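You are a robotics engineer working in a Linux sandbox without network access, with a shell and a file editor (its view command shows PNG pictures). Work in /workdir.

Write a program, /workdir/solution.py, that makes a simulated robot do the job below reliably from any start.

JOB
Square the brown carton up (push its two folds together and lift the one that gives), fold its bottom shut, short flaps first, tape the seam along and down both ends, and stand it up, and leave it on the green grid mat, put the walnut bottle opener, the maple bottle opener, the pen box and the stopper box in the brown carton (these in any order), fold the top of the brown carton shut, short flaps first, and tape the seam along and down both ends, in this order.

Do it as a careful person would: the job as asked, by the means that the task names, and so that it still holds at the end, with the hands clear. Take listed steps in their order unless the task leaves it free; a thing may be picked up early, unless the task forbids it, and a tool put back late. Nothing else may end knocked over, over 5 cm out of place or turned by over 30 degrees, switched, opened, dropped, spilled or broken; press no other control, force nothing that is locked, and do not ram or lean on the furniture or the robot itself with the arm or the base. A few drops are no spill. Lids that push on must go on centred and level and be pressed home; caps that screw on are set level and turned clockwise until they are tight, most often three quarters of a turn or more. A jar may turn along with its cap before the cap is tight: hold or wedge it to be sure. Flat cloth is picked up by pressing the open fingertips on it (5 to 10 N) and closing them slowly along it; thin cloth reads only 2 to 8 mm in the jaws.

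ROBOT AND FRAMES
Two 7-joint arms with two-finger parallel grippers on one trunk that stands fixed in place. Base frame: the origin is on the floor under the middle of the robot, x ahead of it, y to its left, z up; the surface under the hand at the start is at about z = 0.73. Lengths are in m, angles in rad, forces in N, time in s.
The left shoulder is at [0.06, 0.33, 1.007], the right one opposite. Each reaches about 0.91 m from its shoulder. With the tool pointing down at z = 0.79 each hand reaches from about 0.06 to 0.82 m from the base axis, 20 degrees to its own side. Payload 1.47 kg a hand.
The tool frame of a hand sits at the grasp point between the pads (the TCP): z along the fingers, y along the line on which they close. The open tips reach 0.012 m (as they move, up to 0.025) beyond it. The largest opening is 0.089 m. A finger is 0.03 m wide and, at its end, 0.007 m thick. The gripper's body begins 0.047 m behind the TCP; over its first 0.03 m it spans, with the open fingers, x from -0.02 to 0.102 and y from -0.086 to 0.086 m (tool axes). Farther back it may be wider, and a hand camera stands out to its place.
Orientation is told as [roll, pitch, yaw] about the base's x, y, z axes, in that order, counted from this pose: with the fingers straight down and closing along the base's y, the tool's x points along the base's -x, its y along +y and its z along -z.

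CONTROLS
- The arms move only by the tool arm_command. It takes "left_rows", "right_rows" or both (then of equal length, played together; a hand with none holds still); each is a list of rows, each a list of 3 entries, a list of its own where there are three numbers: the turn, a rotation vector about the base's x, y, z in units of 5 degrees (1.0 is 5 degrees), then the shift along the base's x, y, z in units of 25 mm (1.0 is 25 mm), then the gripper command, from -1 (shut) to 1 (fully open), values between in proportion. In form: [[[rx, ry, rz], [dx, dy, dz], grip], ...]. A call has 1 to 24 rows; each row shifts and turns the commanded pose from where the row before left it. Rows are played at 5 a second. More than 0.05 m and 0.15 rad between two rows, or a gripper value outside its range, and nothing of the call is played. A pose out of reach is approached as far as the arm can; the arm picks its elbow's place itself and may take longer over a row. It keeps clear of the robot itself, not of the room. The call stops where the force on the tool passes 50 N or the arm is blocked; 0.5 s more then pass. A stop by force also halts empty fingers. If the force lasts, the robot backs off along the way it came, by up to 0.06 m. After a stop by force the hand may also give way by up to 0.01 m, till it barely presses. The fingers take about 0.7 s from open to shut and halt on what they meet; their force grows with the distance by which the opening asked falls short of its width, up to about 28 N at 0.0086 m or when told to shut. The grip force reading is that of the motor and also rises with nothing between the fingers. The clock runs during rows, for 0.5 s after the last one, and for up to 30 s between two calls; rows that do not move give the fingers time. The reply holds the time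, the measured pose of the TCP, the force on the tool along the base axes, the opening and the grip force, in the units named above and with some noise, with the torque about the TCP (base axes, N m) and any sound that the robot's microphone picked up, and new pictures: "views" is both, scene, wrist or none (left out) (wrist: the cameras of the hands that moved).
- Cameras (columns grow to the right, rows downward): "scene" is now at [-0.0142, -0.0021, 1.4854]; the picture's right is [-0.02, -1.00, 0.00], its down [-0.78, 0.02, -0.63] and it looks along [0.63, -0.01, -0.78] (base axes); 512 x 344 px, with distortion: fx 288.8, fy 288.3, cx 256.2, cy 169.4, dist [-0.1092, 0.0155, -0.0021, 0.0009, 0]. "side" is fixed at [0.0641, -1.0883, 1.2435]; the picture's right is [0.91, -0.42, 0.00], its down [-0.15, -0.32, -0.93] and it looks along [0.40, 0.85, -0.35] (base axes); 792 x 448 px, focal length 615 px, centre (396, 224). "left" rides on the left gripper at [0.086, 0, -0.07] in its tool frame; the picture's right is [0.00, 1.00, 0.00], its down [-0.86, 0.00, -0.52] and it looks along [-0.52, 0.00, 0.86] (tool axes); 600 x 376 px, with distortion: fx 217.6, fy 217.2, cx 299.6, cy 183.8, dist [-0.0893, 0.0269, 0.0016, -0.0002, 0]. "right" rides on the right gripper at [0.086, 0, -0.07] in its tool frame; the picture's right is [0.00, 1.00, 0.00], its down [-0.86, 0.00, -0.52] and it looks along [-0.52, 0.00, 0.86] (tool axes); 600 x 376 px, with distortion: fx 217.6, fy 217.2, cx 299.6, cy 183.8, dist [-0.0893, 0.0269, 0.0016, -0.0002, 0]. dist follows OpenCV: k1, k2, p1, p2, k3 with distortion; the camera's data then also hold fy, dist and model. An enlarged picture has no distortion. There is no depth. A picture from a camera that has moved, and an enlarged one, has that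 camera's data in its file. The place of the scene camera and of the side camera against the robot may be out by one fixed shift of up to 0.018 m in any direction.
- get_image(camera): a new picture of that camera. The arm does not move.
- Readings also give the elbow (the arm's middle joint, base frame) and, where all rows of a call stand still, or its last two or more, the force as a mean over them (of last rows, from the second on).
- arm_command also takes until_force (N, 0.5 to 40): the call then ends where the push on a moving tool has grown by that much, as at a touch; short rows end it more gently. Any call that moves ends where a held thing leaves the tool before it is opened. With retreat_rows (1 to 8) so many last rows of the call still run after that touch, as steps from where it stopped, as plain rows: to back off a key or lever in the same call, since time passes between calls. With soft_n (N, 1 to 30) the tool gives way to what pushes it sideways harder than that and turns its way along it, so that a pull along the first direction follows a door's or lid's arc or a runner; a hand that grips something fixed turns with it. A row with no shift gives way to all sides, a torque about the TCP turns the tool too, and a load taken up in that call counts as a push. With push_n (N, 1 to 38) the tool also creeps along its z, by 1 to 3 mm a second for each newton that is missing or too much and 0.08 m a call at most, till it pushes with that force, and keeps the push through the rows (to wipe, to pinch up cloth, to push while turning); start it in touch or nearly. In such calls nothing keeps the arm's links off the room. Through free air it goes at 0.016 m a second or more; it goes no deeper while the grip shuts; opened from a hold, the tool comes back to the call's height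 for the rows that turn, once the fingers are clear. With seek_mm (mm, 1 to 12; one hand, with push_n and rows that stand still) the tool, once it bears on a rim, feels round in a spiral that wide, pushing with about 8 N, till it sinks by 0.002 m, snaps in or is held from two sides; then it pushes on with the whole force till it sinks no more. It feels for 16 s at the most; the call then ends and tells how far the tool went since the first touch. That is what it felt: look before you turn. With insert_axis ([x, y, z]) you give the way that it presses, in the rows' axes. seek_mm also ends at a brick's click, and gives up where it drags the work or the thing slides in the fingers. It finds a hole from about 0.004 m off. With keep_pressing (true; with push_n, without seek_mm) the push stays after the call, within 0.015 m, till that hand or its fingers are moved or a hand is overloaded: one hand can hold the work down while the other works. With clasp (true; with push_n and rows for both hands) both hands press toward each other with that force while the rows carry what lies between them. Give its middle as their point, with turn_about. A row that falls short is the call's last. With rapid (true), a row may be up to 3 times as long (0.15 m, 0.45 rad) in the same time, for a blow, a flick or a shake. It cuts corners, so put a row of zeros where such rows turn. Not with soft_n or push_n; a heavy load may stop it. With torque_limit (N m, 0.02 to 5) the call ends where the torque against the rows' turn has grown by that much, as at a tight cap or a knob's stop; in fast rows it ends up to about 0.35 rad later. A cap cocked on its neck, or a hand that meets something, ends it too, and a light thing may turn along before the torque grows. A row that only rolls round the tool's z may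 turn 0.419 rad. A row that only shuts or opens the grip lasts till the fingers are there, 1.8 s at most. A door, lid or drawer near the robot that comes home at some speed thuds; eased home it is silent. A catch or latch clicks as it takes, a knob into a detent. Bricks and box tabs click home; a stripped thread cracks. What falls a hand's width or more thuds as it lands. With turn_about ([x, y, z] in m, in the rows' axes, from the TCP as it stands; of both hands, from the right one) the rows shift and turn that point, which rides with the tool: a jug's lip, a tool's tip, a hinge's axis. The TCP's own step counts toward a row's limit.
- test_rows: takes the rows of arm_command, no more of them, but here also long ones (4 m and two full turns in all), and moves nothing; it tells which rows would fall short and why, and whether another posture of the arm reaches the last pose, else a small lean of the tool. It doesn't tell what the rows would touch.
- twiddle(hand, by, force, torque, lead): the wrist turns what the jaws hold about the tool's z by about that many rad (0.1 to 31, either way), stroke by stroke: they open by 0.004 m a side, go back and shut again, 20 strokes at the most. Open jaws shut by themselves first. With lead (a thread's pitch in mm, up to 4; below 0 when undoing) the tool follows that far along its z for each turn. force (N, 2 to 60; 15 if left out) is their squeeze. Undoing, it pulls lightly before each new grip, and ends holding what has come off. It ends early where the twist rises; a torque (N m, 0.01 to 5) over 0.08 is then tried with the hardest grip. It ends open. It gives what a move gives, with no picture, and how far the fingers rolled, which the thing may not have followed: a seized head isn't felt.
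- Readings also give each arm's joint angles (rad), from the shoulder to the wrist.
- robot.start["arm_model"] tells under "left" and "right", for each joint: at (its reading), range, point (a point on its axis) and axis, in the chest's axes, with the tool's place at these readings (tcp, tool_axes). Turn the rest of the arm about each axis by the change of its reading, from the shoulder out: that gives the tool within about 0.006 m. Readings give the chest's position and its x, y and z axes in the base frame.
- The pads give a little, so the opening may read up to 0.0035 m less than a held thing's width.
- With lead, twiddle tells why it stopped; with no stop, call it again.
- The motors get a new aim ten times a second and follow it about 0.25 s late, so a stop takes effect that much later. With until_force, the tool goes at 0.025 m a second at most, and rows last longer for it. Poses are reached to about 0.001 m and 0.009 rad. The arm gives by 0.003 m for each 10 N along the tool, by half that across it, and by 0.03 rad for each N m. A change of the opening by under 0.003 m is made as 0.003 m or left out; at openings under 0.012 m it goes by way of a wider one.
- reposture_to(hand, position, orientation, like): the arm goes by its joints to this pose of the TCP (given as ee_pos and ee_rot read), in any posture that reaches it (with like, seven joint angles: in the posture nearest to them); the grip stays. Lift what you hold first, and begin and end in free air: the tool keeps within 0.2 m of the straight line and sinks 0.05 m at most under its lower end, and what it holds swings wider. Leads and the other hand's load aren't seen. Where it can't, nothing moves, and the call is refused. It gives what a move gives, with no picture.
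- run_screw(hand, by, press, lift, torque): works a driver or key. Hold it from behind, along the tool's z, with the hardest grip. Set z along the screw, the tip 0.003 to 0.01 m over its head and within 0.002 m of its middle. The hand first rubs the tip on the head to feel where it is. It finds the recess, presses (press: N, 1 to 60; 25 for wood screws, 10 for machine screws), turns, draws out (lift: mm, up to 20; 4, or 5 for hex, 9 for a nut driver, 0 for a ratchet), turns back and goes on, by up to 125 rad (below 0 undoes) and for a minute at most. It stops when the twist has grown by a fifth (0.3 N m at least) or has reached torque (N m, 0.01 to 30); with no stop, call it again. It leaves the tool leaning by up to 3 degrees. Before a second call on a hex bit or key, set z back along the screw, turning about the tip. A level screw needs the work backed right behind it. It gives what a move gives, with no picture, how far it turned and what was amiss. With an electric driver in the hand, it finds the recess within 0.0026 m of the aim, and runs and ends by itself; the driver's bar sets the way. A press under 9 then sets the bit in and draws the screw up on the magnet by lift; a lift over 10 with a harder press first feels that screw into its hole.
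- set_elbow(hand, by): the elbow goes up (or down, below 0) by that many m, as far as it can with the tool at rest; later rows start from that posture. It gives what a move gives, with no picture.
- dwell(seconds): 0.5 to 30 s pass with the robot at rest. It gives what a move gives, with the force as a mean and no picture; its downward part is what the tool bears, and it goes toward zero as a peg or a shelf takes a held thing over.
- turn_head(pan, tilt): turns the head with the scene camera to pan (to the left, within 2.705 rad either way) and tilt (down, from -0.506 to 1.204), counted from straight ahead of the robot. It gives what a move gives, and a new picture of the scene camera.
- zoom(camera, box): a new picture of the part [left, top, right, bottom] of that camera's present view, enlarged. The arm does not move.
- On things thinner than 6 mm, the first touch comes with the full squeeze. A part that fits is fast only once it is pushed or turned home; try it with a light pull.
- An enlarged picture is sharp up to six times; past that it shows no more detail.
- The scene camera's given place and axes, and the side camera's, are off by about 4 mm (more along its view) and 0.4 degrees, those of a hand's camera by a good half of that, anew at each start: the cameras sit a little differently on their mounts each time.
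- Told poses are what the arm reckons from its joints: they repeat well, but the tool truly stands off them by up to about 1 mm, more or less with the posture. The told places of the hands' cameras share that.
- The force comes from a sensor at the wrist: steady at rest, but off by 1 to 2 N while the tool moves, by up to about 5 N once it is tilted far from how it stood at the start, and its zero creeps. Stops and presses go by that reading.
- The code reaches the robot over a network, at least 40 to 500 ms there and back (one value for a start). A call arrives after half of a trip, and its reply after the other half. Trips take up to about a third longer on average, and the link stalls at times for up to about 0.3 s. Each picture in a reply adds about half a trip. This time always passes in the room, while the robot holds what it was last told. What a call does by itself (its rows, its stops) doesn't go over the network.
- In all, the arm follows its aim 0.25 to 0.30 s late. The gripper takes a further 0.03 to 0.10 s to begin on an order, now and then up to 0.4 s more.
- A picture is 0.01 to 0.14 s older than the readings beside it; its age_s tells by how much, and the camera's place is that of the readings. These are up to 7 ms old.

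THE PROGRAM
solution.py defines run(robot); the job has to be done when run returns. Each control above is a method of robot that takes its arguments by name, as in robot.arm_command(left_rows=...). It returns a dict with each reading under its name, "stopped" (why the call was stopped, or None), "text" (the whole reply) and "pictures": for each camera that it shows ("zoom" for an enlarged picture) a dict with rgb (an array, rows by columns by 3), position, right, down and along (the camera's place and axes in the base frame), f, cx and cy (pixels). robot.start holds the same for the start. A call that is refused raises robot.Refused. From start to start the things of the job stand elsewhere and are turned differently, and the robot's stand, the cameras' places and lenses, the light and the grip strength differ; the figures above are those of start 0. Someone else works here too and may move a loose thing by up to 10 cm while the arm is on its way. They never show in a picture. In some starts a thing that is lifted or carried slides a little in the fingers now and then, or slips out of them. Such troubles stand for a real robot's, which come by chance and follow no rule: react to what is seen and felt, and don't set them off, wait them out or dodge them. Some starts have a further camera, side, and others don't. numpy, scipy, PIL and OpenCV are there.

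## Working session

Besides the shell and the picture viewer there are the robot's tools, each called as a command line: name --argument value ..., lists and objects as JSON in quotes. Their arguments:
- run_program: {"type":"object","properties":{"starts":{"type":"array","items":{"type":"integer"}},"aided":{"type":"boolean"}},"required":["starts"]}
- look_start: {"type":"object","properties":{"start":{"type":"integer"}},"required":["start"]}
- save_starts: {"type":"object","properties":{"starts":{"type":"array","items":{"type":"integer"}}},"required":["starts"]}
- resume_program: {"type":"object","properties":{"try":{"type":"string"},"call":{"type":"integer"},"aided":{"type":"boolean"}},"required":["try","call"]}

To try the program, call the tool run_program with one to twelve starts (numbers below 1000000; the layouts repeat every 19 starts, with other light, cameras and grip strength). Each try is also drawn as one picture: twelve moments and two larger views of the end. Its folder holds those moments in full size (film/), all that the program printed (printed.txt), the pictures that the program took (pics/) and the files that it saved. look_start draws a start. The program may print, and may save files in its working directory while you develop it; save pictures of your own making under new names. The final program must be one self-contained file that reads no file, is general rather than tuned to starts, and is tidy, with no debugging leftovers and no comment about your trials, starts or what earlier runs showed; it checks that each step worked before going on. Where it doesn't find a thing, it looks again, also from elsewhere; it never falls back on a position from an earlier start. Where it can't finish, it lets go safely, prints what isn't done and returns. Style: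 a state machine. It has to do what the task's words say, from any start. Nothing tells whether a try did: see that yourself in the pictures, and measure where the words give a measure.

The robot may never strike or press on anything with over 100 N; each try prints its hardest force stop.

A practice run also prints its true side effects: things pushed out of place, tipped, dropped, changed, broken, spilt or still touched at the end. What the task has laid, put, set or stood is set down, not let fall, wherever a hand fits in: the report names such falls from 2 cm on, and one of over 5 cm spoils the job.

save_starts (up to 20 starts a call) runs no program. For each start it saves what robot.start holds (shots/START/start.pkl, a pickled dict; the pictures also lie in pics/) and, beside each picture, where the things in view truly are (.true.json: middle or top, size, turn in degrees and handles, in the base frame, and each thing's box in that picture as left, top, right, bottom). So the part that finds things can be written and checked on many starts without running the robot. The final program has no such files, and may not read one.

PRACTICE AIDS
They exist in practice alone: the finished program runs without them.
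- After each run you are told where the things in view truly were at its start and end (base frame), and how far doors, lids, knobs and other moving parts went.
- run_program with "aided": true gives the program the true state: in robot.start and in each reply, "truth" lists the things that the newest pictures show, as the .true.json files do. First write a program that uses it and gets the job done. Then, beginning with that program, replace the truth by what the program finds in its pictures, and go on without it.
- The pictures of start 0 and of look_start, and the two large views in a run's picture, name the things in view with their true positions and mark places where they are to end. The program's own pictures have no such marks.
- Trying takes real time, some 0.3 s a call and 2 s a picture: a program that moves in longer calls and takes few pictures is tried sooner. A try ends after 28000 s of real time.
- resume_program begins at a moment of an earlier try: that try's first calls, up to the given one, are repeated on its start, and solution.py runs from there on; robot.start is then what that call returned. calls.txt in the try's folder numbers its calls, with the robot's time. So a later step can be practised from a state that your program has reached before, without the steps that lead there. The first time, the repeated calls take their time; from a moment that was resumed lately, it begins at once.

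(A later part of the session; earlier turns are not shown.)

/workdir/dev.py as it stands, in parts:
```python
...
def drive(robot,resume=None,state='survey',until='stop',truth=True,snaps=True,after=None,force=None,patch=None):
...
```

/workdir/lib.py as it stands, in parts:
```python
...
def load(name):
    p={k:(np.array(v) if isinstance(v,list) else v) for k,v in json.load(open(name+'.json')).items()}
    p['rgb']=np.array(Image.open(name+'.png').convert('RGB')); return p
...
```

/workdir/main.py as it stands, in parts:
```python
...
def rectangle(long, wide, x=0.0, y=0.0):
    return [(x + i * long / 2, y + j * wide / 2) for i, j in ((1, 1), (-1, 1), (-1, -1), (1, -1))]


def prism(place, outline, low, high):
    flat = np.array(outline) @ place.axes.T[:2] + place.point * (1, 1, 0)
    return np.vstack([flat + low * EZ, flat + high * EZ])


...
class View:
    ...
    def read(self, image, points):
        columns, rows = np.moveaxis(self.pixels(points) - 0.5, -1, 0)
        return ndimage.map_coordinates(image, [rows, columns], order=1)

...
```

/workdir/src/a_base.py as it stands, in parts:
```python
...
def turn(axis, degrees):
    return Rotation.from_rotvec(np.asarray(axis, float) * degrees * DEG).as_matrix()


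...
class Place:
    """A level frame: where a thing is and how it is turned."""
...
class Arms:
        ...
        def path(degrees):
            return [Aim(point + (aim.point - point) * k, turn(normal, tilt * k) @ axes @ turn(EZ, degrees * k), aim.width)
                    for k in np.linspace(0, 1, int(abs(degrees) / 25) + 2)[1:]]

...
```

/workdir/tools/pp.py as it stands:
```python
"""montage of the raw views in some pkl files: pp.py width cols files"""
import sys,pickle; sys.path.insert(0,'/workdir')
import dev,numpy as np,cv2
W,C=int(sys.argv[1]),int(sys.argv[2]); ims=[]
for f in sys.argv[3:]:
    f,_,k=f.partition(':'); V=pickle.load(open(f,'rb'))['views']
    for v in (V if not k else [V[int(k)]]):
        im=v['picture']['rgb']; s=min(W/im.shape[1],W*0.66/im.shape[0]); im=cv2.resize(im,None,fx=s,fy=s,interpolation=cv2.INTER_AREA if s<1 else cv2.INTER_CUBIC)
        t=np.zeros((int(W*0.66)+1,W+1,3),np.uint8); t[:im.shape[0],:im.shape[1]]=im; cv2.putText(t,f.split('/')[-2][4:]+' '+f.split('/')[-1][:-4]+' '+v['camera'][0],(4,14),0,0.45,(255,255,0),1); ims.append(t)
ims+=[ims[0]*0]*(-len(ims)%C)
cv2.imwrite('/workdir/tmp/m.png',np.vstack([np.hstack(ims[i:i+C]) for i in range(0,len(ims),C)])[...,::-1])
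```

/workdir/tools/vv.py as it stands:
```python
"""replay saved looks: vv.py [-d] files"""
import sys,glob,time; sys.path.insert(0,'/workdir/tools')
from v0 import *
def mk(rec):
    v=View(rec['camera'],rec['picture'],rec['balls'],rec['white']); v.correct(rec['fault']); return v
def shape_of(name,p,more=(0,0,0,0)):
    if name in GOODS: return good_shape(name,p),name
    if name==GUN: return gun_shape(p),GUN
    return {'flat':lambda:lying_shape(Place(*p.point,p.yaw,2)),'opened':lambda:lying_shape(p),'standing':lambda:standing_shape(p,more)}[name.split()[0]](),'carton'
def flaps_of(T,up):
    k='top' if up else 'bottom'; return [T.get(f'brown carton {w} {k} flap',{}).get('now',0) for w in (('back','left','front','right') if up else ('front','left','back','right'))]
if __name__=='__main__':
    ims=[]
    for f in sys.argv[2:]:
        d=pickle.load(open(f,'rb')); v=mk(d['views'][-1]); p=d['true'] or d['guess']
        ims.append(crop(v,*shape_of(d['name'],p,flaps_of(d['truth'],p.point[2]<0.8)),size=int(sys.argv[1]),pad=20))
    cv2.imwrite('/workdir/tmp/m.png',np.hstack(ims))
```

```bash
cd /workdir && cp solution.py tmp/exp_gun_last.py && cat solution.py && cat > solution.py <<'E'
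import sys; sys.path.insert(0,'/workdir')
from dev import *
def run(robot): drive(robot,snaps=False)
E
ls runs/052_start25 runs/052_start35 runs/053_start25 runs/051_start29 runs/051_start35 | grep -v '^m[0-9]' | tr '\n' ' '; cat tools/v0.py
```

```text
import sys; sys.path.insert(0,'/workdir')
from dev import *
np.set_printoptions(precision=2)
def run(robot):
    spy=Spy(robot); M.Eyes=TruthEyes; J=spy.job=M.Job(spy); A=J.arms; J.box=Place(0.55,-0.15,0.854,15)
    A.move(left=[Aim(vec(0.45,0.3,1.03))],right=[Aim(vec(0.48,-0.5,1.03))])
    def inh():
        t=spy.truth['red tape gun']; p,R=A.pose('right'); c=R.T@(np.array(t['centre'])-p); h=R.T@(np.array(t['handles'][0])-p)
        d=h-c; return '%.1f'%np.degrees(np.arctan2(-d[2],d[0]))
    T=lambda:(A.axes['right'].T@A.reading['right_ft_torque'])[1]
    spy.get_image(camera='right'); t=spy.truth['red tape gun']; gun=Place(*t['centre'],t['yaw'])
    a=J.gun_grasp(gun,0.16); A.swing_to('right',a.point,a.axes,POSTURE['gun']); spy.get_image(camera='right')
    for gx,gy,gz,yaw in ((-.04,0,.005,0),(-.04,0,.005,0),(-.055,0,.005,0),(-.055,0,.005,2),(-.055,0,.005,-2),(-.055,.003,.005,0),(-.055,-.003,.005,0),(-.055,0,0.0,0),(-.055,0,.01,0),(-.045,0,0,0),(-.045,0,0,2),(-.045,0,0,-2),(-.045,0,0.002,0)):
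        t=spy.truth['red tape gun']; gun=Place(*t['centre'],t['yaw'])
        g=Aim(gun.at(gx,-0.017+gy,gz),turn(EZ,yaw)@gun.axes@GUN_HOLD,0.045)
        A.go('right',Aim(g.point+0.04*EZ,g.axes,0.045),g,step=0.015,rest=2); t0=T(); A.grasp('right',GUN,0.018,0.028); w=A.width('right')
        A.go('right',Aim(g.point+0.02*EZ),step=0.008,rest=5); t1=T()-t0; r1=inh()
        o=[]
        for ang in (9,13):
            A.go('right',Aim(g.point+0.012*EZ,turn(gun.ey,ang)@g.axes),swing=0.03,rest=2); o.append('%.2f@%s'%(T()-t0,inh()))
        print((gx,gy,gz,yaw),'w%.4f hold %.2f@%s'%(w,t1,r1),*o)
        A.go('right',Aim(g.point+0.004*EZ,turn(gun.ey,4)@g.axes),step=0.005,swing=0.06); A.release('right',0.045); A.go('right',Aim(g.point+0.04*EZ,g.axes))
runs/051_start29: calls.txt film film.png log.txt p101_gun.pkl p146_tape.pkl p172_held.pkl p179_inside.pkl p190_held.pkl p197_inside.pkl p208_held.pkl p215_inside.pkl pics printed.txt s220_pick.json s220_pick.png s229_pick.json s229_pick.png s238_pick.json s238_pick.png s247_pick.json s247_pick.png solution.py v014_maple.pkl v015_stopper.pkl v016_walnut.pkl v017_pen.pkl v018_tape.pkl v019_flat.pkl v029_flat.pkl v032_flat.pkl v050_opened.pkl v060_standing.pkl v069_standing.pkl v086_standing.pkl v092_tape.pkl v148_standing.pkl v165_maple.pkl v171_standing.pkl v183_stopper.pkl v189_standing.pkl v201_walnut.pkl v207_standing.pkl v220_pen.pkl v225_pen.pkl v229_pen.pkl v234_pen.pkl v238_pen.pkl v243_pen.pkl v247_pen.pkl v_cal.pkl  runs/051_start35: calls.txt film film.png log.txt p103_gun.pkl pics printed.txt s111_first_end.json s111_first_end.png solution.py v016_maple.pkl v017_stopper.pkl v018_walnut.pkl v019_pen.pkl v020_tape.pkl v021_flat.pkl v031_flat.pkl v034_flat.pkl v052_opened.pkl v062_standing.pkl v070_standing.pkl v087_standing.pkl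 v094_tape.pkl v_cal.pkl  runs/052_start25: calls.txt film film.png log.txt p007_grasp.pkl p012_ready.pkl p016_back.pkl p026_grasp.pkl p031_ready.pkl p035_back.pkl pics printed.txt solution.py  runs/052_start35: calls.txt film film.png log.txt p008_grasp.pkl p013_ready.pkl p017_back.pkl p027_grasp.pkl p032_ready.pkl p036_back.pkl pics printed.txt solution.py  runs/053_start25: calls.txt film film.png log.txt pics printed.txt solution.py """vision on the start pictures"""
import sys,time; sys.path.insert(0,'/workdir/tools')
from layouts import things
from plan import *
from dev import tplace
def draw(v,shape,colour,col=(0,0,255),im=None):
    im=v.picture['rgb'][...,::-1].copy() if im is None else im
    w,n=v.rim(shape,0.005)
    for u in v.pixels(w@np.vstack(shape)): cv2.circle(im,(int(u[0]),int(u[1])),0,col,1)
    return im
class Rb:
    Refused=Exception
    def __init__(s,S): s.start=S
if __name__=='__main__':
  for s in map(int,sys.argv[1:]):
    T=things(s); S=pickle.load(open(f'/workdir/shots/{s}/start.pkl','rb')); r=Rb(S); e=Eyes(r,Arms(r)); t0=time.time()
    V=[e.view(c,S['pictures'][c]) for c in HANDS]; e.scene=e.view('scene',S['pictures']['scene']); e.zoom=lambda *a:e.view('scene',S['pictures']['scene'])
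    m=e.calibrate(V); o=f"{s} mat {np.round((m.point-T['green grid mat']['top'])[:2]*1000,1)} {m.yaw:.1f} t{time.time()-t0:.1f}"
    v=V[0]
    for n in GOODS:
        model=lambda p:good_shape(n,Place(p[0],p[1],TABLE,p[2])); t=tplace(T[n])
        p=v.search(model,n,[vec(0.62,0.2,a) for a in range(0,360 if 'opener' in n else 180,10)],(0.28,0.28))
        if p is None: o+=f' | {n[:3]} none'; continue
        p,q,k=v.fit(model,n,p,vec(.01,.01,10)); d=(p[:2]-t.point[:2])*1000
        o+=f' | {n[:3]} {d[0]:.1f} {d[1]:.1f} {(p[2]-t.yaw+90)%180-90:.1f} q{q:.2f} k{k:.1f}'
    v=V[1]; model=lambda p:flat_shape(Place(p[0],p[1],TABLE,p[2])); t=T['brown carton']
    p=v.search(model,'carton',[vec(m.point[0],m.point[1]+.075,a) for a in range(-36,37,3)],(0.15,0.15)); p,q,k=v.fit(model,'carton',p,vec(.01,.01,5)); d=(p[:2]-t['centre'][:2])*1000
    o+=f" | flat {d[0]:.1f} {d[1]:.1f} {p[2]-t['yaw']-90:.1f} q{q:.2f}"
    print(o,f't{time.time()-t0:.1f}')
def crop(v,shape,colour,size=380,reach=0.005,pad=12):
    w,n=v.rim(shape,0.005); P=w@np.vstack(shape); U=v.pixels(P); H,W=v.free.shape
    lo=np.clip(U.min(0)-pad,0,None).astype(int); hi=np.minimum(U.max(0)+pad,(W,H)).astype(int); k=size/(hi-lo).max()
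    im=v.picture['rgb'][...,::-1]*(0.5+0.5*v.free[...,None]); like=v.likeness(colour)
    out=[]
    for x in(np.uint8(im),np.uint8(np.dstack([like*120+128]*3))):
        x=cv2.resize(x[lo[1]:hi[1],lo[0]:hi[0]],None,fx=k,fy=k,interpolation=cv2.INTER_CUBIC)
        for u in (U-lo)*k: cv2.circle(x,(int(u[0]),int(u[1])),1,(0,0,255),-1)
        c=np.zeros((size+2,size+2,3),np.uint8); c[:x.shape[0],:x.shape[1]]=x[:size+2,:size+2]; out.append(c)
    return np.vstack(out)
```

```bash
cd /workdir && python3 tools/pp.py 520 3 runs/052_start25/p007_grasp.pkl:0 runs/052_start25/p012_ready.pkl:0 runs/052_start25/p016_back.pkl:0 runs/052_start35/p008_grasp.pkl:0 runs/051_start29/p101_gun.pkl:0 runs/051_start35/p103_gun.pkl:0
```

```text
(no output)
```

View /workdir/tmp/m.png

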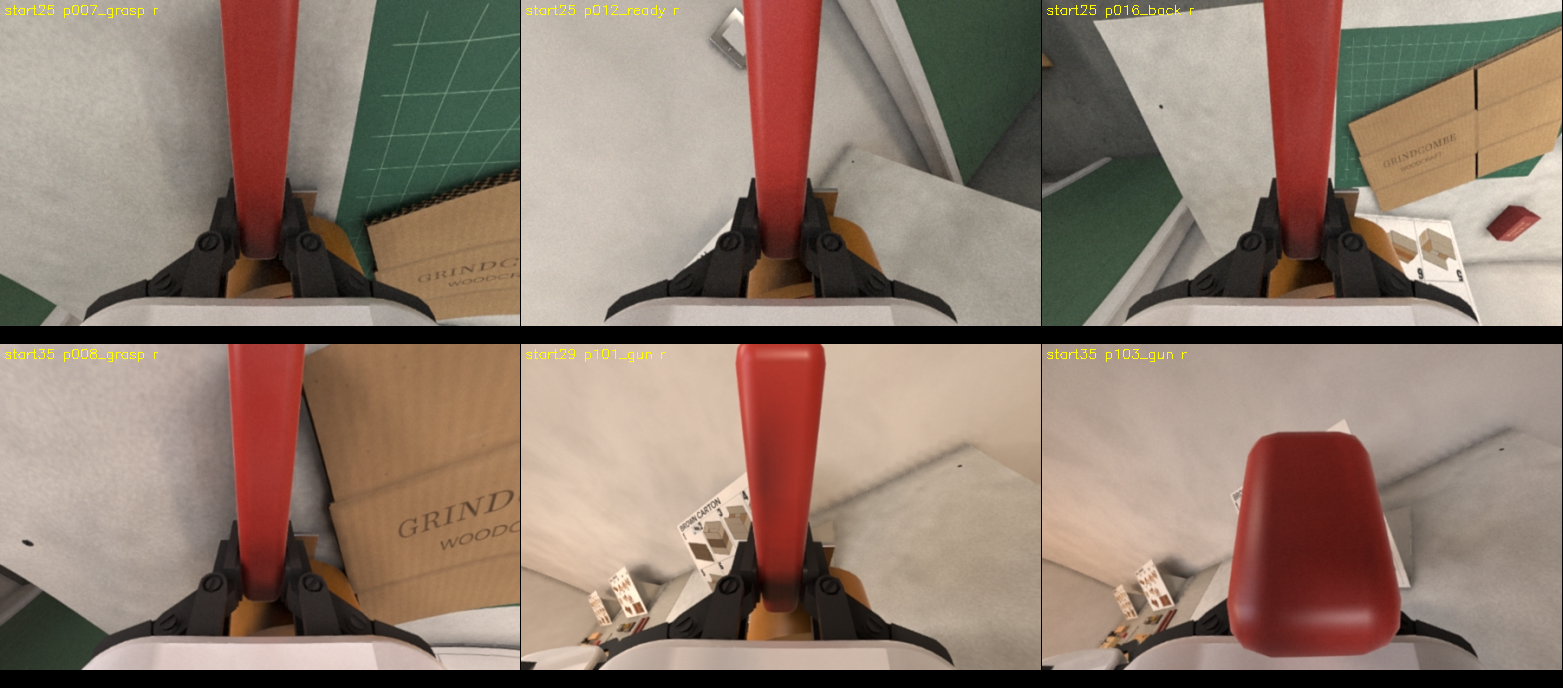

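```bash
cd /workdir && cat > tmp/h1.py <<'E'
import sys,glob,pickle; sys.path.insert(0,'/workdir/tools')
from vv import *
files=sorted(glob.glob('/workdir/runs/052_*/p*.pkl')+glob.glob('/workdir/runs/051_*/p*_gun.pkl'))
ims=[]
for f in files:
    d=pickle.load(open(f,'rb')); v=mk(d['views'][0]); p,R=d['pose']['right']; t=d['truth']['red tape gun']
    c=R.T@(np.array(t['centre'])-p); h=R.T@(np.array(t['handles'][0])-p); e=h-c
    rgb=v.picture['rgb'].astype(float); red=v.tint[...,0]-v.white[0]; blue=v.tint[...,1]-v.white[1]
    col=slice(292,308)
    print(f[14:],'c',np.round(c*1000,1),'phi %.1f'%np.degrees(np.arctan2(-e[2],e[0])),'red',np.round(red[[20,100,200,250,270,280,290,295,300,305,310,320],col].mean(1),2),np.round(blue[[100,280,320],col].mean(1),2))
    if len(ims)<12 and ('051' in f or 'back' in f or 'grasp' in f): ims.append(cv2.resize(np.uint8(255*(rgb[200:350,230:380,::-1]/255)**0.6),None,fx=1.7,fy=1.7,interpolation=cv2.INTER_CUBIC))
cv2.imwrite('/workdir/tmp/m.png',np.vstack([np.hstack(ims[:6]),np.hstack(ims[6:12])]))
E
python3 tmp/h1.py
```

```text
051_start29/p101_gun.pkl c [-53.5  17.7   9.3] phi 5.5 red [0.94 1.   1.06 1.   0.78 0.44 0.41 0.51 0.58 0.61 0.35 0.31] [0.09 0.17 0.35]
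051_start35/p103_gun.pkl c [-57.9  17.1  30.4] phi 32.3 red [-0.    0.07  1.01  1.02  1.    0.99  0.96  0.94  0.9   0.79  0.66  0.6 ] [-0.01  0.04 -0.04]
052_start25/p007_grasp.pkl c [-40.5  16.9   4.5] phi -0.1 red [1.02 1.03 1.06 0.92 0.8  0.67 0.52 0.5  0.35 0.38 0.34 0.28] [0.14 0.12 0.28]
052_start25/p012_ready.pkl c [-39.9  16.9   5.1] phi 0.3 red [0.92 0.99 1.07 1.02 0.85 0.74 0.62 0.61 0.39 0.38 0.36 0.35] [0.08 0.17 0.36]
052_start25/p016_back.pkl c [-40.   17.6   5. ] phi -0.4 red [0.94 0.99 1.01 0.92 0.79 0.64 0.52 0.5  0.41 0.5  0.49 0.53] [0.13 0.09 0.7 ]
052_start25/p026_grasp.pkl c [-55.   16.6   4.6] phi -0.2 red [0.97 1.03 1.07 0.95 0.82 0.65 0.5  0.48 0.5  0.49 0.52 0.45] [0.15 0.12 0.68]
052_start25/p031_ready.pkl c [-54.4  17.1   4.5] phi -1.1 red [0.92 1.   1.09 1.01 0.8  0.71 0.63 0.64 0.67 0.74 0.75 0.4 ] [0.08 0.2  0.61]
052_start25/p035_back.pkl c [-55.1  17.3   5.1] phi -0.2 red [1.   1.01 1.06 0.94 0.78 0.61 0.51 0.51 0.51 0.52 0.58 0.49] [0.12 0.07 0.9 ]
052_start29/p007_grasp.pkl c [-40.2  17.7   5.7] phi -0.2 red [1.02 1.07 1.1  0.99 0.8  0.72 0.63 0.46 0.43 0.4  0.4  0.38] [0.17 0.17 0.37]
052_start29/p012_ready.pkl c [-40.6  17.4   5.5] phi -0.4 red [1.01 1.06 1.15 1.08 0.9  0.84 0.72 0.58 0.46 0.44 0.42 0.4 ] [0.15 0.25 0.42]
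052_start29/p016_back.pkl c [-40.3  17.8   5.6] phi -0.1 red [1.   1.09 1.08 1.   0.81 0.71 0.61 0.49 0.59 0.56 0.54 0.53] [0.18 0.16 0.56]
052_start29/p026_grasp.pkl c [-56.2  17.7   4.8] phi -0.2 red [1.05 1.08 1.1  1.   0.81 0.73 0.66 0.58 0.53 0.57 0.63 0.5 ] [0.17 0.16 0.64]
052_start29/p031_ready.pkl c [-57.   16.4   5.1] phi -0.3 red [1.07 1.05 1.14 1.07 0.89 0.82 0.73 0.74 0.78 0.81 0.83 0.46] [0.15 0.24 0.64]
052_start29/p035_back.pkl c [-56.4  17.8   5.2] phi -0.3 red [1.04 1.09 1.08 1.   0.81 0.72 0.63 0.59 0.58 0.65 0.71 0.59] [0.18 0.16 0.94]
052_start32/p007_grasp.pkl c [-40.3  17.9   4.5] phi -0.3 red [0.99 1.07 1.05 0.97 0.65 0.52 0.48 0.48 0.32 0.42 0.4  0.38] [0.17 0.14 0.36]
052_start32/p012_ready.pkl c [-45.3  17.3  29.1] phi 36.4 red [0.87 0.92 1.37 0.65 0.68 0.7  0.59 0.71 1.42 1.57 1.53 1.56] [0.1  0.06 0.21]
052_start32/p014_back.pkl c [-45.3  17.6  29.3] phi 36.5 red [0.75 0.75 1.3  0.53 0.58 0.53 0.47 0.58 1.46 1.53 1.49 1.47] [0.08 0.06 0.16]
052_start32/p024_grasp.pkl c [-56.   16.9   5.1] phi 0.1 red [0.98 1.07 1.07 0.94 0.57 0.5  0.51 0.5  0.6  0.78 0.85 0.46] [0.16 0.12 0.43]
052_start32/p029_ready.pkl c [-56.3  17.7   5.7] phi 0.7 red [1.01 1.   1.08 0.91 0.64 0.5  0.55 0.71 0.78 0.81 0.83 0.47] [0.13 0.24 0.82]
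052_start32/p031_back.pkl c [-55.9  17.3   5.4] phi 0.3 red [1.1  1.08 1.07 0.95 0.64 0.53 0.48 0.49 0.62 0.84 0.88 0.72] [0.17 0.14 0.57]
052_start33/p007_grasp.pkl c [-40.5  17.4   6. ] phi 0.2 red [1.06 1.02 1.13 1.03 0.67 0.58 0.52 0.58 0.71 0.57 0.49 0.47] [0.16 0.14 0.57]
052_start33/p012_ready.pkl c [-41.2  18.1   6.9] phi 1.6 red [1.06 1.07 1.12 0.95 0.77 0.63 0.55 0.59 0.65 0.51 0.49 0.47] [0.14 0.22 0.6 ]
052_start33/p014_back.pkl c [-41.6  17.4   6.5] phi 1.6 red [1.11 1.14 1.13 0.98 0.61 0.48 0.48 0.56 0.69 0.59 0.65 0.57] [0.2  0.16 0.68]
052_start33/p024_grasp.pkl c [-55.8  17.5   4.3] phi -0.0 red [0.84 1.05 1.14 1.03 0.72 0.6  0.52 0.54 0.63 0.8  0.87 0.68] [0.17 0.15 0.18]
052_start33/p029_ready.pkl c [-55.8  18.3   4.4] phi 0.0 red [1.14 1.07 1.13 0.98 0.8  0.63 0.54 0.57 0.66 0.79 0.83 0.63] [0.14 0.19 0.34]
052_start33/p031_back.pkl c [-55.4  17.3   5.5] phi 0.1 red [0.89 1.13 1.12 1.   0.63 0.51 0.46 0.49 0.65 0.83 0.88 0.7 ] [0.19 0.14 0.18]
052_start35/p008_grasp.pkl c [-40.2  16.9   5. ] phi -0.2 red [1.   1.09 1.12 1.04 0.94 0.74 0.56 0.51 0.46 0.44 0.43 0.39] [0.14 0.13 0.44]
052_start35/p013_ready.pkl c [-41.4  17.9   4.5] phi -0.5 red [1.05 1.08 1.16 1.06 0.86 0.77 0.72 0.56 0.52 0.5  0.48 0.46] [0.13 0.18 0.5 ]
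052_start35/p017_back.pkl c [-41.7  18.    4.9] phi -0.3 red [0.98 1.09 1.14 1.07 0.99 0.84 0.69 0.59 0.5  0.5  0.51 0.52] [0.13 0.15 0.81]
052_start35/p027_grasp.pkl c [-55.3  17.5   5.1] phi -0.2 red [0.89 1.11 1.13 1.05 0.95 0.73 0.59 0.58 0.57 0.58 0.62 0.48] [0.14 0.12 0.73]
052_start35/p032_ready.pkl c [-55.8  17.9   4. ] phi -0.8 red [1.02 1.07 1.15 1.05 0.83 0.75 0.72 0.81 0.86 0.87 0.85 0.5 ] [0.12 0.18 0.7 ]
052_start35/p036_back.pkl c [-55.9  17.6   6.4] phi -0.2 red [0.94 1.07 1.13 1.08 0.95 0.79 0.67 0.63 0.63 0.63 0.67 0.49] [0.14 0.15 0.83]
```

View /workdir/tmp/m.png

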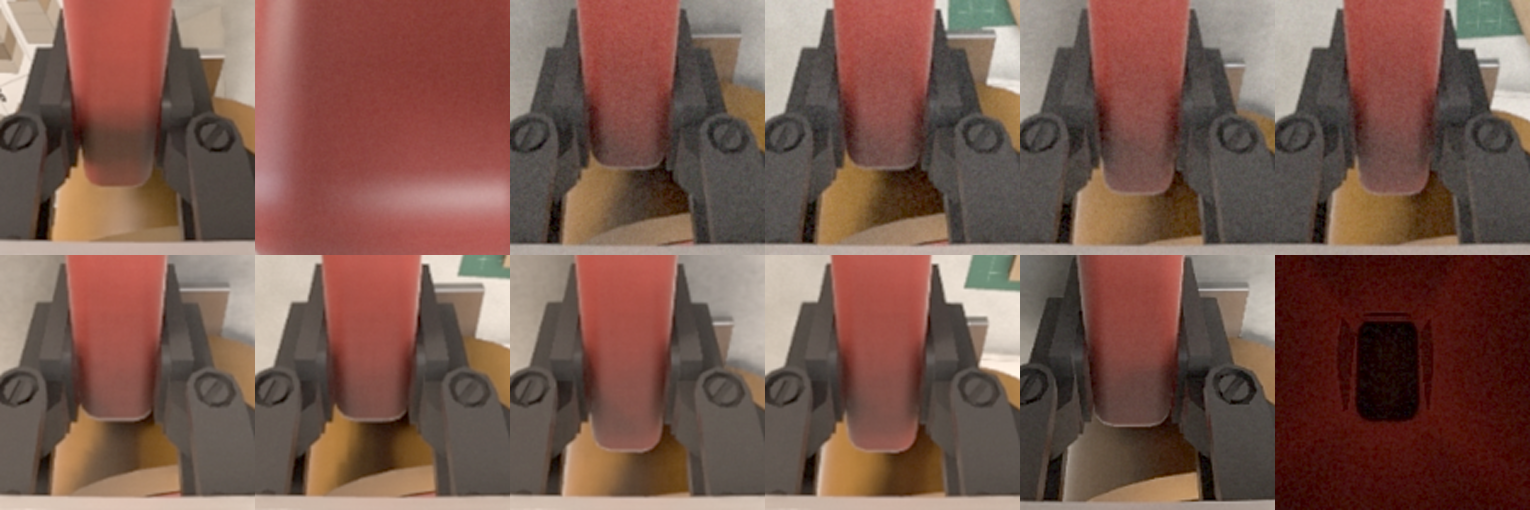

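```bash
cd /workdir && cat > tmp/h2.py <<'E'
import sys,glob,pickle; sys.path.insert(0,'/workdir/tools')
from vv import *
files=sorted(glob.glob('/workdir/runs/052_*/p*.pkl')+glob.glob('/workdir/runs/051_*/p*_gun.pkl'))
COLOURS['handle']=((0.7,0.1),(1.15,0.15),0.3)
def measure(v,p,R):
    # handle line in tool x-z plane
    def model(n):
        y,z,droop,yaw=n
        body=prism(Place(0,0,0,0),rectangle(0.11,0.021,0.04),-0.0105,0)
        return [p+(body@(turn(EZ,yaw)@turn(EY,droop)).T+vec(0,y,z))@R.T]
    best=max((v.fit(model,'handle',vec(0,0.005,d,0),vec(0.003,0.01,8,3)) for d in (0,8)),key=lambda r:r[1])
    n=best[0]
    xs=np.arange(-0.06,0.12,0.0005)
    line=p+((np.outer(xs,EX)+vec(0,0,-0.012))[:,None]+np.outer(np.linspace(-0.005,0.005,7),EY))@(turn(EZ,n[3])@turn(EY,n[2])).T@R.T+R@vec(0,n[0],n[1])
    b=v.read(v.tint[...,1]-v.white[1],line).mean(1); r=v.read(v.tint[...,0]-v.white[0],line).mean(1)
    cs=np.cumsum(b); st=(2*cs[8:-8]-cs[:-16]-cs[16:])/8; k=np.argmax(st[:90])
    return n,best[1],best[2],xs[8+k],st[k]
for f in files:
    d=pickle.load(open(f,'rb')); v=mk(d['views'][0]); p,R=d['pose']['right']; t=d['truth']['red tape gun']
    c=R.T@(np.array(t['centre'])-p); h=R.T@(np.array(t['handles'][0])-p); e=h-c
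    n,q,k,x,s=measure(v,p,R)
    print(f[14:].ljust(28),'c',np.round(c*1000,1),'phi %5.1f'%np.degrees(np.arctan2(-e[2],e[0])),'| y %.1f z %.1f droop %.1f yaw %.1f q%.2f k%.2f neck %.1f (%.2f)'%(n[0]*1e3,n[1]*1e3,n[2],n[3],q,k,x*1e3,s))
E
python3 tmp/h2.py
```

```text
051_start29/p101_gun.pkl     c [-53.5  17.7   9.3] phi   5.5 | y -0.1 z -8.3 droop -0.8 yaw 0.1 q1.00 k0.42 neck -12.0 (0.16)
051_start35/p103_gun.pkl     c [-57.9  17.1  30.4] phi  32.3 | y 0.4 z -13.7 droop 18.2 yaw 0.7 q0.33 k0.21 neck -46.0 (0.01)
052_start25/p007_grasp.pkl   c [-40.5  16.9   4.5] phi  -0.1 | y -1.1 z 0.5 droop -2.0 yaw 0.1 q1.00 k0.46 neck -14.5 (0.28)
052_start25/p012_ready.pkl   c [-39.9  16.9   5.1] phi   0.3 | y 1.0 z 0.2 droop -1.6 yaw 0.4 q1.00 k0.44 neck -15.0 (0.27)
052_start25/p016_back.pkl    c [-40.   17.6   5. ] phi  -0.4 | y -0.4 z 2.6 droop -1.3 yaw 0.4 q1.00 k0.46 neck -16.5 (0.47)
052_start25/p026_grasp.pkl   c [-55.   16.6   4.6] phi  -0.2 | y -0.8 z -6.0 droop -7.4 yaw 0.2 q1.00 k0.42 neck -14.0 (0.47)
052_start25/p031_ready.pkl   c [-54.4  17.1   4.5] phi  -1.1 | y 0.6 z -5.8 droop -7.3 yaw 0.4 q1.00 k0.42 neck -14.5 (0.35)
052_start25/p035_back.pkl    c [-55.1  17.3   5.1] phi  -0.2 | y -0.7 z -4.9 droop -7.4 yaw 0.1 q1.00 k0.46 neck -14.5 (0.64)
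052_start29/p007_grasp.pkl   c [-40.2  17.7   5.7] phi  -0.2 | y -0.1 z 1.2 droop -2.7 yaw 0.2 q1.00 k0.46 neck -13.0 (0.25)
052_start29/p012_ready.pkl   c [-40.6  17.4   5.5] phi  -0.4 | y 0.2 z 0.5 droop -2.5 yaw 0.1 q1.00 k0.46 neck -14.5 (0.26)
052_start29/p016_back.pkl    c [-40.3  17.8   5.6] phi  -0.1 | y -0.0 z 1.4 droop -2.6 yaw 0.0 q0.96 k0.46 neck -13.5 (0.35)
052_start29/p026_grasp.pkl   c [-56.2  17.7   4.8] phi  -0.2 | y 0.1 z -6.0 droop -7.8 yaw 0.3 q1.00 k0.42 neck -14.5 (0.43)
052_start29/p031_ready.pkl   c [-57.   16.4   5.1] phi  -0.3 | y -0.4 z -8.1 droop -8.8 yaw 0.0 q1.00 k0.46 neck -14.0 (0.33)
052_start29/p035_back.pkl    c [-56.4  17.8   5.2] phi  -0.3 | y -0.0 z -6.4 droop -8.2 yaw 0.0 q1.00 k0.42 neck -14.0 (0.63)
052_start32/p007_grasp.pkl   c [-40.3  17.9   4.5] phi  -0.3 | y -2.3 z 1.6 droop -1.1 yaw 0.1 q0.96 k0.44 neck -14.5 (0.17)
052_start32/p012_ready.pkl   c [-45.3  17.3  29.1] phi  36.4 | y -0.3 z -4.1 droop 25.3 yaw -0.3 q0.33 k0.27 neck -47.0 (0.00)
052_start32/p014_back.pkl    c [-45.3  17.6  29.3] phi  36.5 | y 1.2 z -3.3 droop 20.2 yaw 0.9 q0.29 k0.25 neck -48.5 (0.04)
052_start32/p024_grasp.pkl   c [-56.   16.9   5.1] phi   0.1 | y -2.3 z -5.4 droop -6.4 yaw -0.3 q1.00 k0.42 neck -13.5 (0.25)
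052_start32/p029_ready.pkl   c [-56.3  17.7   5.7] phi   0.7 | y -0.5 z -5.0 droop -5.3 yaw -0.0 q1.00 k0.42 neck -14.0 (0.46)
052_start32/p031_back.pkl    c [-55.9  17.3   5.4] phi   0.3 | y -1.9 z -5.8 droop -5.7 yaw -0.4 q1.00 k0.42 neck -14.0 (0.39)
052_start33/p007_grasp.pkl   c [-40.5  17.4   6. ] phi   0.2 | y -1.2 z -2.2 droop -3.6 yaw 0.1 q1.00 k0.42 neck -14.0 (0.29)
052_start33/p012_ready.pkl   c [-41.2  18.1   6.9] phi   1.6 | y 0.2 z -2.1 droop -1.6 yaw -0.0 q1.00 k0.42 neck -14.5 (0.36)
052_start33/p014_back.pkl    c [-41.6  17.4   6.5] phi   1.6 | y -0.7 z -2.9 droop -2.3 yaw -0.2 q1.00 k0.42 neck -13.5 (0.26)
052_start33/p024_grasp.pkl   c [-55.8  17.5   4.3] phi  -0.0 | y -1.1 z 0.9 droop -1.0 yaw 0.1 q0.92 k0.46 neck -36.0 (0.31)
052_start33/p029_ready.pkl   c [-55.8  18.3   4.4] phi   0.0 | y 0.3 z 1.9 droop 0.6 yaw 0.1 q0.91 k0.44 neck -40.0 (0.37)
052_start33/p031_back.pkl    c [-55.4  17.3   5.5] phi   0.1 | y -0.7 z 1.6 droop -0.5 yaw -0.2 q0.92 k0.46 neck -38.0 (0.41)
052_start35/p008_grasp.pkl   c [-40.2  16.9   5. ] phi  -0.2 | y 0.7 z 1.0 droop -2.2 yaw 0.7 q1.00 k0.46 neck -14.0 (0.37)
052_start35/p013_ready.pkl   c [-41.4  17.9   4.5] phi  -0.5 | y 1.5 z 1.7 droop -2.4 yaw 0.3 q1.00 k0.46 neck -14.5 (0.39)
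052_start35/p017_back.pkl    c [-41.7  18.    4.9] phi  -0.3 | y 0.8 z 0.4 droop -3.1 yaw 0.3 q1.00 k0.46 neck -15.0 (0.47)
052_start35/p027_grasp.pkl   c [-55.3  17.5   5.1] phi  -0.2 | y 0.5 z -5.6 droop -8.0 yaw 0.5 q1.00 k0.46 neck -14.0 (0.45)
052_start35/p032_ready.pkl   c [-55.8  17.9   4. ] phi  -0.8 | y 1.3 z -5.3 droop -8.5 yaw 0.6 q1.00 k0.46 neck -14.0 (0.43)
052_start35/p036_back.pkl    c [-55.9  17.6   6.4] phi  -0.2 | y 0.3 z -4.9 droop -8.3 yaw 0.2 q1.00 k0.46 neck -14.5 (0.50)
```

```bash
cd /workdir && cat > tmp/h2.py <<'E'
import sys,glob,pickle; sys.path.insert(0,'/workdir/tools')
from vv import *
files=sorted(glob.glob('/workdir/runs/052_*/p*.pkl')+glob.glob('/workdir/runs/051_*/p*_gun.pkl'))
COLOURS['handle']=((0.55,0.12),(1.15,0.15),0.24)
def measure(v,p,R,x0):
    def model(n):
        body=prism(Place(0,0,0,0),rectangle(0.131,0.021,-0.0875,-0.017),-0.0105,0.0115)
        return [p+(body-n[:3])@turn(EZ,n[4])@turn(EY,n[3])@GUN_HOLD@R.T]
    best=max((v.fit(model,'handle',vec(x0,-0.017,0.005,d,0),vec(0.004,0.003,0.004,8,3)) for d in (0,-8)),key=lambda r:r[1])
    return best
ref=None
for f in files:
    d=pickle.load(open(f,'rb')); v=mk(d['views'][0]); p,R=d['pose']['right']; t=d['truth']['red tape gun']
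    c=R.T@(np.array(t['centre'])-p); h=R.T@(np.array(t['handles'][0])-p); e=h-c
    n,q,k=measure(v,p,R,-0.04 if c[0]>-0.047 else -0.055)
    cc=((vec(0,0,0)-n[:3])@turn(EZ,n[4])@turn(EY,n[3])@GUN_HOLD)
    print(f[14:].ljust(28),'c',np.round(c*1000,1),'phi %5.1f'%np.degrees(np.arctan2(-e[2],e[0])),'|',np.round(cc*1000,1),'droop %.1f yaw %.1f q%.2f k%.2f'%(-n[3],n[4],q,k))
E
python3 tmp/h2.py
```

```text
051_start29/p101_gun.pkl     c [-53.5  17.7   9.3] phi   5.5 | [-55.8  16.4   4.8] droop 4.8 yaw 0.3 q1.00 k0.37
051_start35/p103_gun.pkl     c [-57.9  17.1  30.4] phi  32.3 | [-47.9  16.3  23.2] droop 25.1 yaw 0.6 q0.21 k0.20
052_start25/p007_grasp.pkl   c [-40.5  16.9   4.5] phi  -0.1 | [-40.8  16.    3.3] droop -0.3 yaw -0.0 q1.00 k0.40
052_start25/p012_ready.pkl   c [-39.9  16.9   5.1] phi   0.3 | [-41.1  17.9   3.5] droop 0.3 yaw 0.2 q1.00 k0.38
052_start25/p016_back.pkl    c [-40.   17.6   5. ] phi  -0.4 | [-40.9  16.3   3.9] droop -0.6 yaw 0.4 q1.00 k0.40
052_start25/p026_grasp.pkl   c [-55.   16.6   4.6] phi  -0.2 | [-55.4  16.    2.8] droop -0.9 yaw 0.2 q1.00 k0.40
052_start25/p031_ready.pkl   c [-54.4  17.1   4.5] phi  -1.1 | [-55.7  17.3   2.4] droop -1.2 yaw 0.4 q1.00 k0.40
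052_start25/p035_back.pkl    c [-55.1  17.3   5.1] phi  -0.2 | [-55.4  16.1   3.5] droop -1.0 yaw 0.2 q1.00 k0.42
052_start29/p007_grasp.pkl   c [-40.2  17.7   5.7] phi  -0.2 | [-40.7  16.9   3.4] droop -1.1 yaw 0.1 q1.00 k0.40
052_start29/p012_ready.pkl   c [-40.6  17.4   5.5] phi  -0.4 | [-41.1  17.    3. ] droop -0.8 yaw 0.2 q1.00 k0.40
052_start29/p016_back.pkl    c [-40.3  17.8   5.6] phi  -0.1 | [-40.8  16.9   3.7] droop -1.0 yaw 0.0 q1.00 k0.40
052_start29/p026_grasp.pkl   c [-56.2  17.7   4.8] phi  -0.2 | [-55.7  16.9   2.1] droop -1.4 yaw 0.3 q1.00 k0.40
052_start29/p031_ready.pkl   c [-57.   16.4   5.1] phi  -0.3 | [-56.2  16.5   0.7] droop -1.5 yaw 0.1 q1.00 k0.43
052_start29/p035_back.pkl    c [-56.4  17.8   5.2] phi  -0.3 | [-55.8  16.9   1.8] droop -1.6 yaw 0.0 q1.00 k0.40
052_start32/p007_grasp.pkl   c [-40.3  17.9   4.5] phi  -0.3 | [-40.1  14.7   3.5] droop 0.0 yaw 0.1 q0.96 k0.40
052_start32/p012_ready.pkl   c [-45.3  17.3  29.1] phi  36.4 | [-38.2  15.4  11.1] droop 14.6 yaw 0.7 q0.30 k0.33
052_start32/p014_back.pkl    c [-45.3  17.6  29.3] phi  36.5 | [-37.4  17.3  13.1] droop 21.0 yaw 0.3 q0.29 k0.28
052_start32/p024_grasp.pkl   c [-56.   16.9   5.1] phi   0.1 | [-54.8  14.5   3.8] droop 0.1 yaw -0.1 q1.00 k0.42
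052_start32/p029_ready.pkl   c [-56.3  17.7   5.7] phi   0.7 | [-55.3  16.3   4.4] droop 0.7 yaw 0.1 q1.00 k0.40
052_start32/p031_back.pkl    c [-55.9  17.3   5.4] phi   0.3 | [-55.5  14.9   3.8] droop 0.5 yaw -0.1 q1.00 k0.40
052_start33/p007_grasp.pkl   c [-40.5  17.4   6. ] phi   0.2 | [-41.7  15.6   0.1] droop -1.5 yaw 0.2 q1.00 k0.40
052_start33/p012_ready.pkl   c [-41.2  18.1   6.9] phi   1.6 | [-42.   17.1   1.9] droop 0.4 yaw 0.0 q1.00 k0.38
052_start33/p014_back.pkl    c [-41.6  17.4   6.5] phi   1.6 | [-42.4  16.2   0.7] droop -0.2 yaw -0.1 q1.00 k0.37
052_start33/p024_grasp.pkl   c [-55.8  17.5   4.3] phi  -0.0 | [-56.2  15.5  -1. ] droop -1.8 yaw 0.2 q1.00 k0.42
052_start33/p029_ready.pkl   c [-55.8  18.3   4.4] phi   0.0 | [-56.7  17.2  -0.6] droop -1.2 yaw 0.0 q1.00 k0.42
052_start33/p031_back.pkl    c [-55.4  17.3   5.5] phi   0.1 | [-56.2  17.   -0.5] droop -1.6 yaw -0.4 q1.00 k0.42
052_start35/p008_grasp.pkl   c [-40.2  16.9   5. ] phi  -0.2 | [-40.8  17.3   3.6] droop -0.6 yaw 0.6 q1.00 k0.40
052_start35/p013_ready.pkl   c [-41.4  17.9   4.5] phi  -0.5 | [-40.7  18.3   3.8] droop -1.0 yaw 0.3 q1.00 k0.40
052_start35/p017_back.pkl    c [-41.7  18.    4.9] phi  -0.3 | [-41.2  17.6   2.8] droop -1.2 yaw 0.3 q1.00 k0.40
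052_start35/p027_grasp.pkl   c [-55.3  17.5   5.1] phi  -0.2 | [-55.4  17.1   3.1] droop -1.1 yaw 0.5 q1.00 k0.40
052_start35/p032_ready.pkl   c [-55.8  17.9   4. ] phi  -0.8 | [-55.6  18.    2.6] droop -1.9 yaw 0.5 q1.00 k0.40
052_start35/p036_back.pkl    c [-55.9  17.6   6.4] phi  -0.2 | [-55.3  17.3   3.4] droop -1.5 yaw 0.1 q1.00 k0.42
```

```bash
cd /workdir
python3 tools/vv.py 300 runs/051_start29/v220_pen.pkl runs/051_start29/v225_pen.pkl runs/051_start29/v165_maple.pkl runs/051_start29/v183_stopper.pkl runs/051_start29/v201_walnut.pkl; cat tools/rv.py; grep -h "see .* left" runs/04[4-8]*/log.txt runs/051*/log.txt
```

```text
"""re-run the finders on saved looks: rv.py files"""
import sys; sys.path.insert(0,'/workdir/tools')
from vv import *
def rerun(f):
    d=pickle.load(open(f,'rb')); e=M.Eyes(None,None); V=[mk(r) for r in d['views']]; n=d['name']; g=d['guess']; t=d['true']; got=[]
    e.views=lambda *a:[(lambda v=v:v) for v in V]; loc=e.locate
    def locate(*a):
        r=loc(*a); got.append(r); return r
    e.locate=locate; t0=time.time(); first=int(f.split('/')[-1][1:4])<20
    try:
        if n in GOODS: e.good(n,g,(.27,.27) if first else (.12,.12))
        elif n==GUN: e.gun(g,(.18,.16) if first else (.12,.12))
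        elif n=='flat carton': e.flat_carton(g)
        elif n=='opened carton': e.lying_carton(g)
        else:
            fl=flaps_of(d['truth'],g.point[2]<0.8); e.standing_carton(g,SHUT if min(fl)>70 else (37,50,37,50) if max(fl)>25 else OPEN)
    except Trouble: pass
    r=got[-1]; o='none' if r is None else f"q{r.score:.2f} {np.round(r.more).astype(int).tolist()} "+(f"at {np.round(r.place.point[:2],3)} {r.place.yaw:.0f}" if t is None else f"err {np.round((r.place.point-t.point)[:2]*1000,1)} {(r.place.yaw-t.yaw+90)%180-90:.1f} sh{t.shear:.0f}")
    print(f[5:-4],V[0].camera[0],o,f'{time.time()-t0:.1f}s')
if __name__=='__main__':
    for f in sys.argv[1:]: rerun(f)
   see flat carton left 2 none
   see flat carton left 1 q0.68 [] err [ 3.5 -8.2] 1.4 sh2
   see flat carton left 1 q0.67 [] err [-0.1 -2.4] -0.2 sh2
   see maple bottle opener left 1 q1.00 [] err [-1.   1.4] 0.1 sh90
   see stopper box left 1 q0.58 [] err [-0.2  0.5] 0.2 sh90
   see stopper box left 1 q1.00 [] err [0.1 2.1] -0.1 sh90
   see walnut bottle opener left 1 q0.91 [] err [-1.   0.2] -0.1 sh90
   see pen box left 1 q0.75 [] err [-0.8  0.7] -0.6 sh90
   see flat carton left 1 q0.98 [] err [ 0.4 -4.3] 0.5 sh2
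   see flat carton left 1 q0.88 [] err [ 0.2 -1.6] -0.4 sh2
   see flat carton left 1 q0.94 [] err [ 0.8 -2.4] -0.4 sh2
   see maple bottle opener left 1 q1.00 [] err [-1.5  1.9] 0.5 sh90
   see stopper box left 1 q0.85 [] err [-1.1  2. ] 0.1 sh90
   see walnut bottle opener left 1 q0.79 [] err [-1.   0.9] 0.7 sh90
   see pen box left 2 none
   see pen box left 2 none
   see pen box left 2 none
   see pen box left 2 none
   see flat carton left 1 q0.93 [] err [ 1.6 -3. ] -0.6 sh2
```

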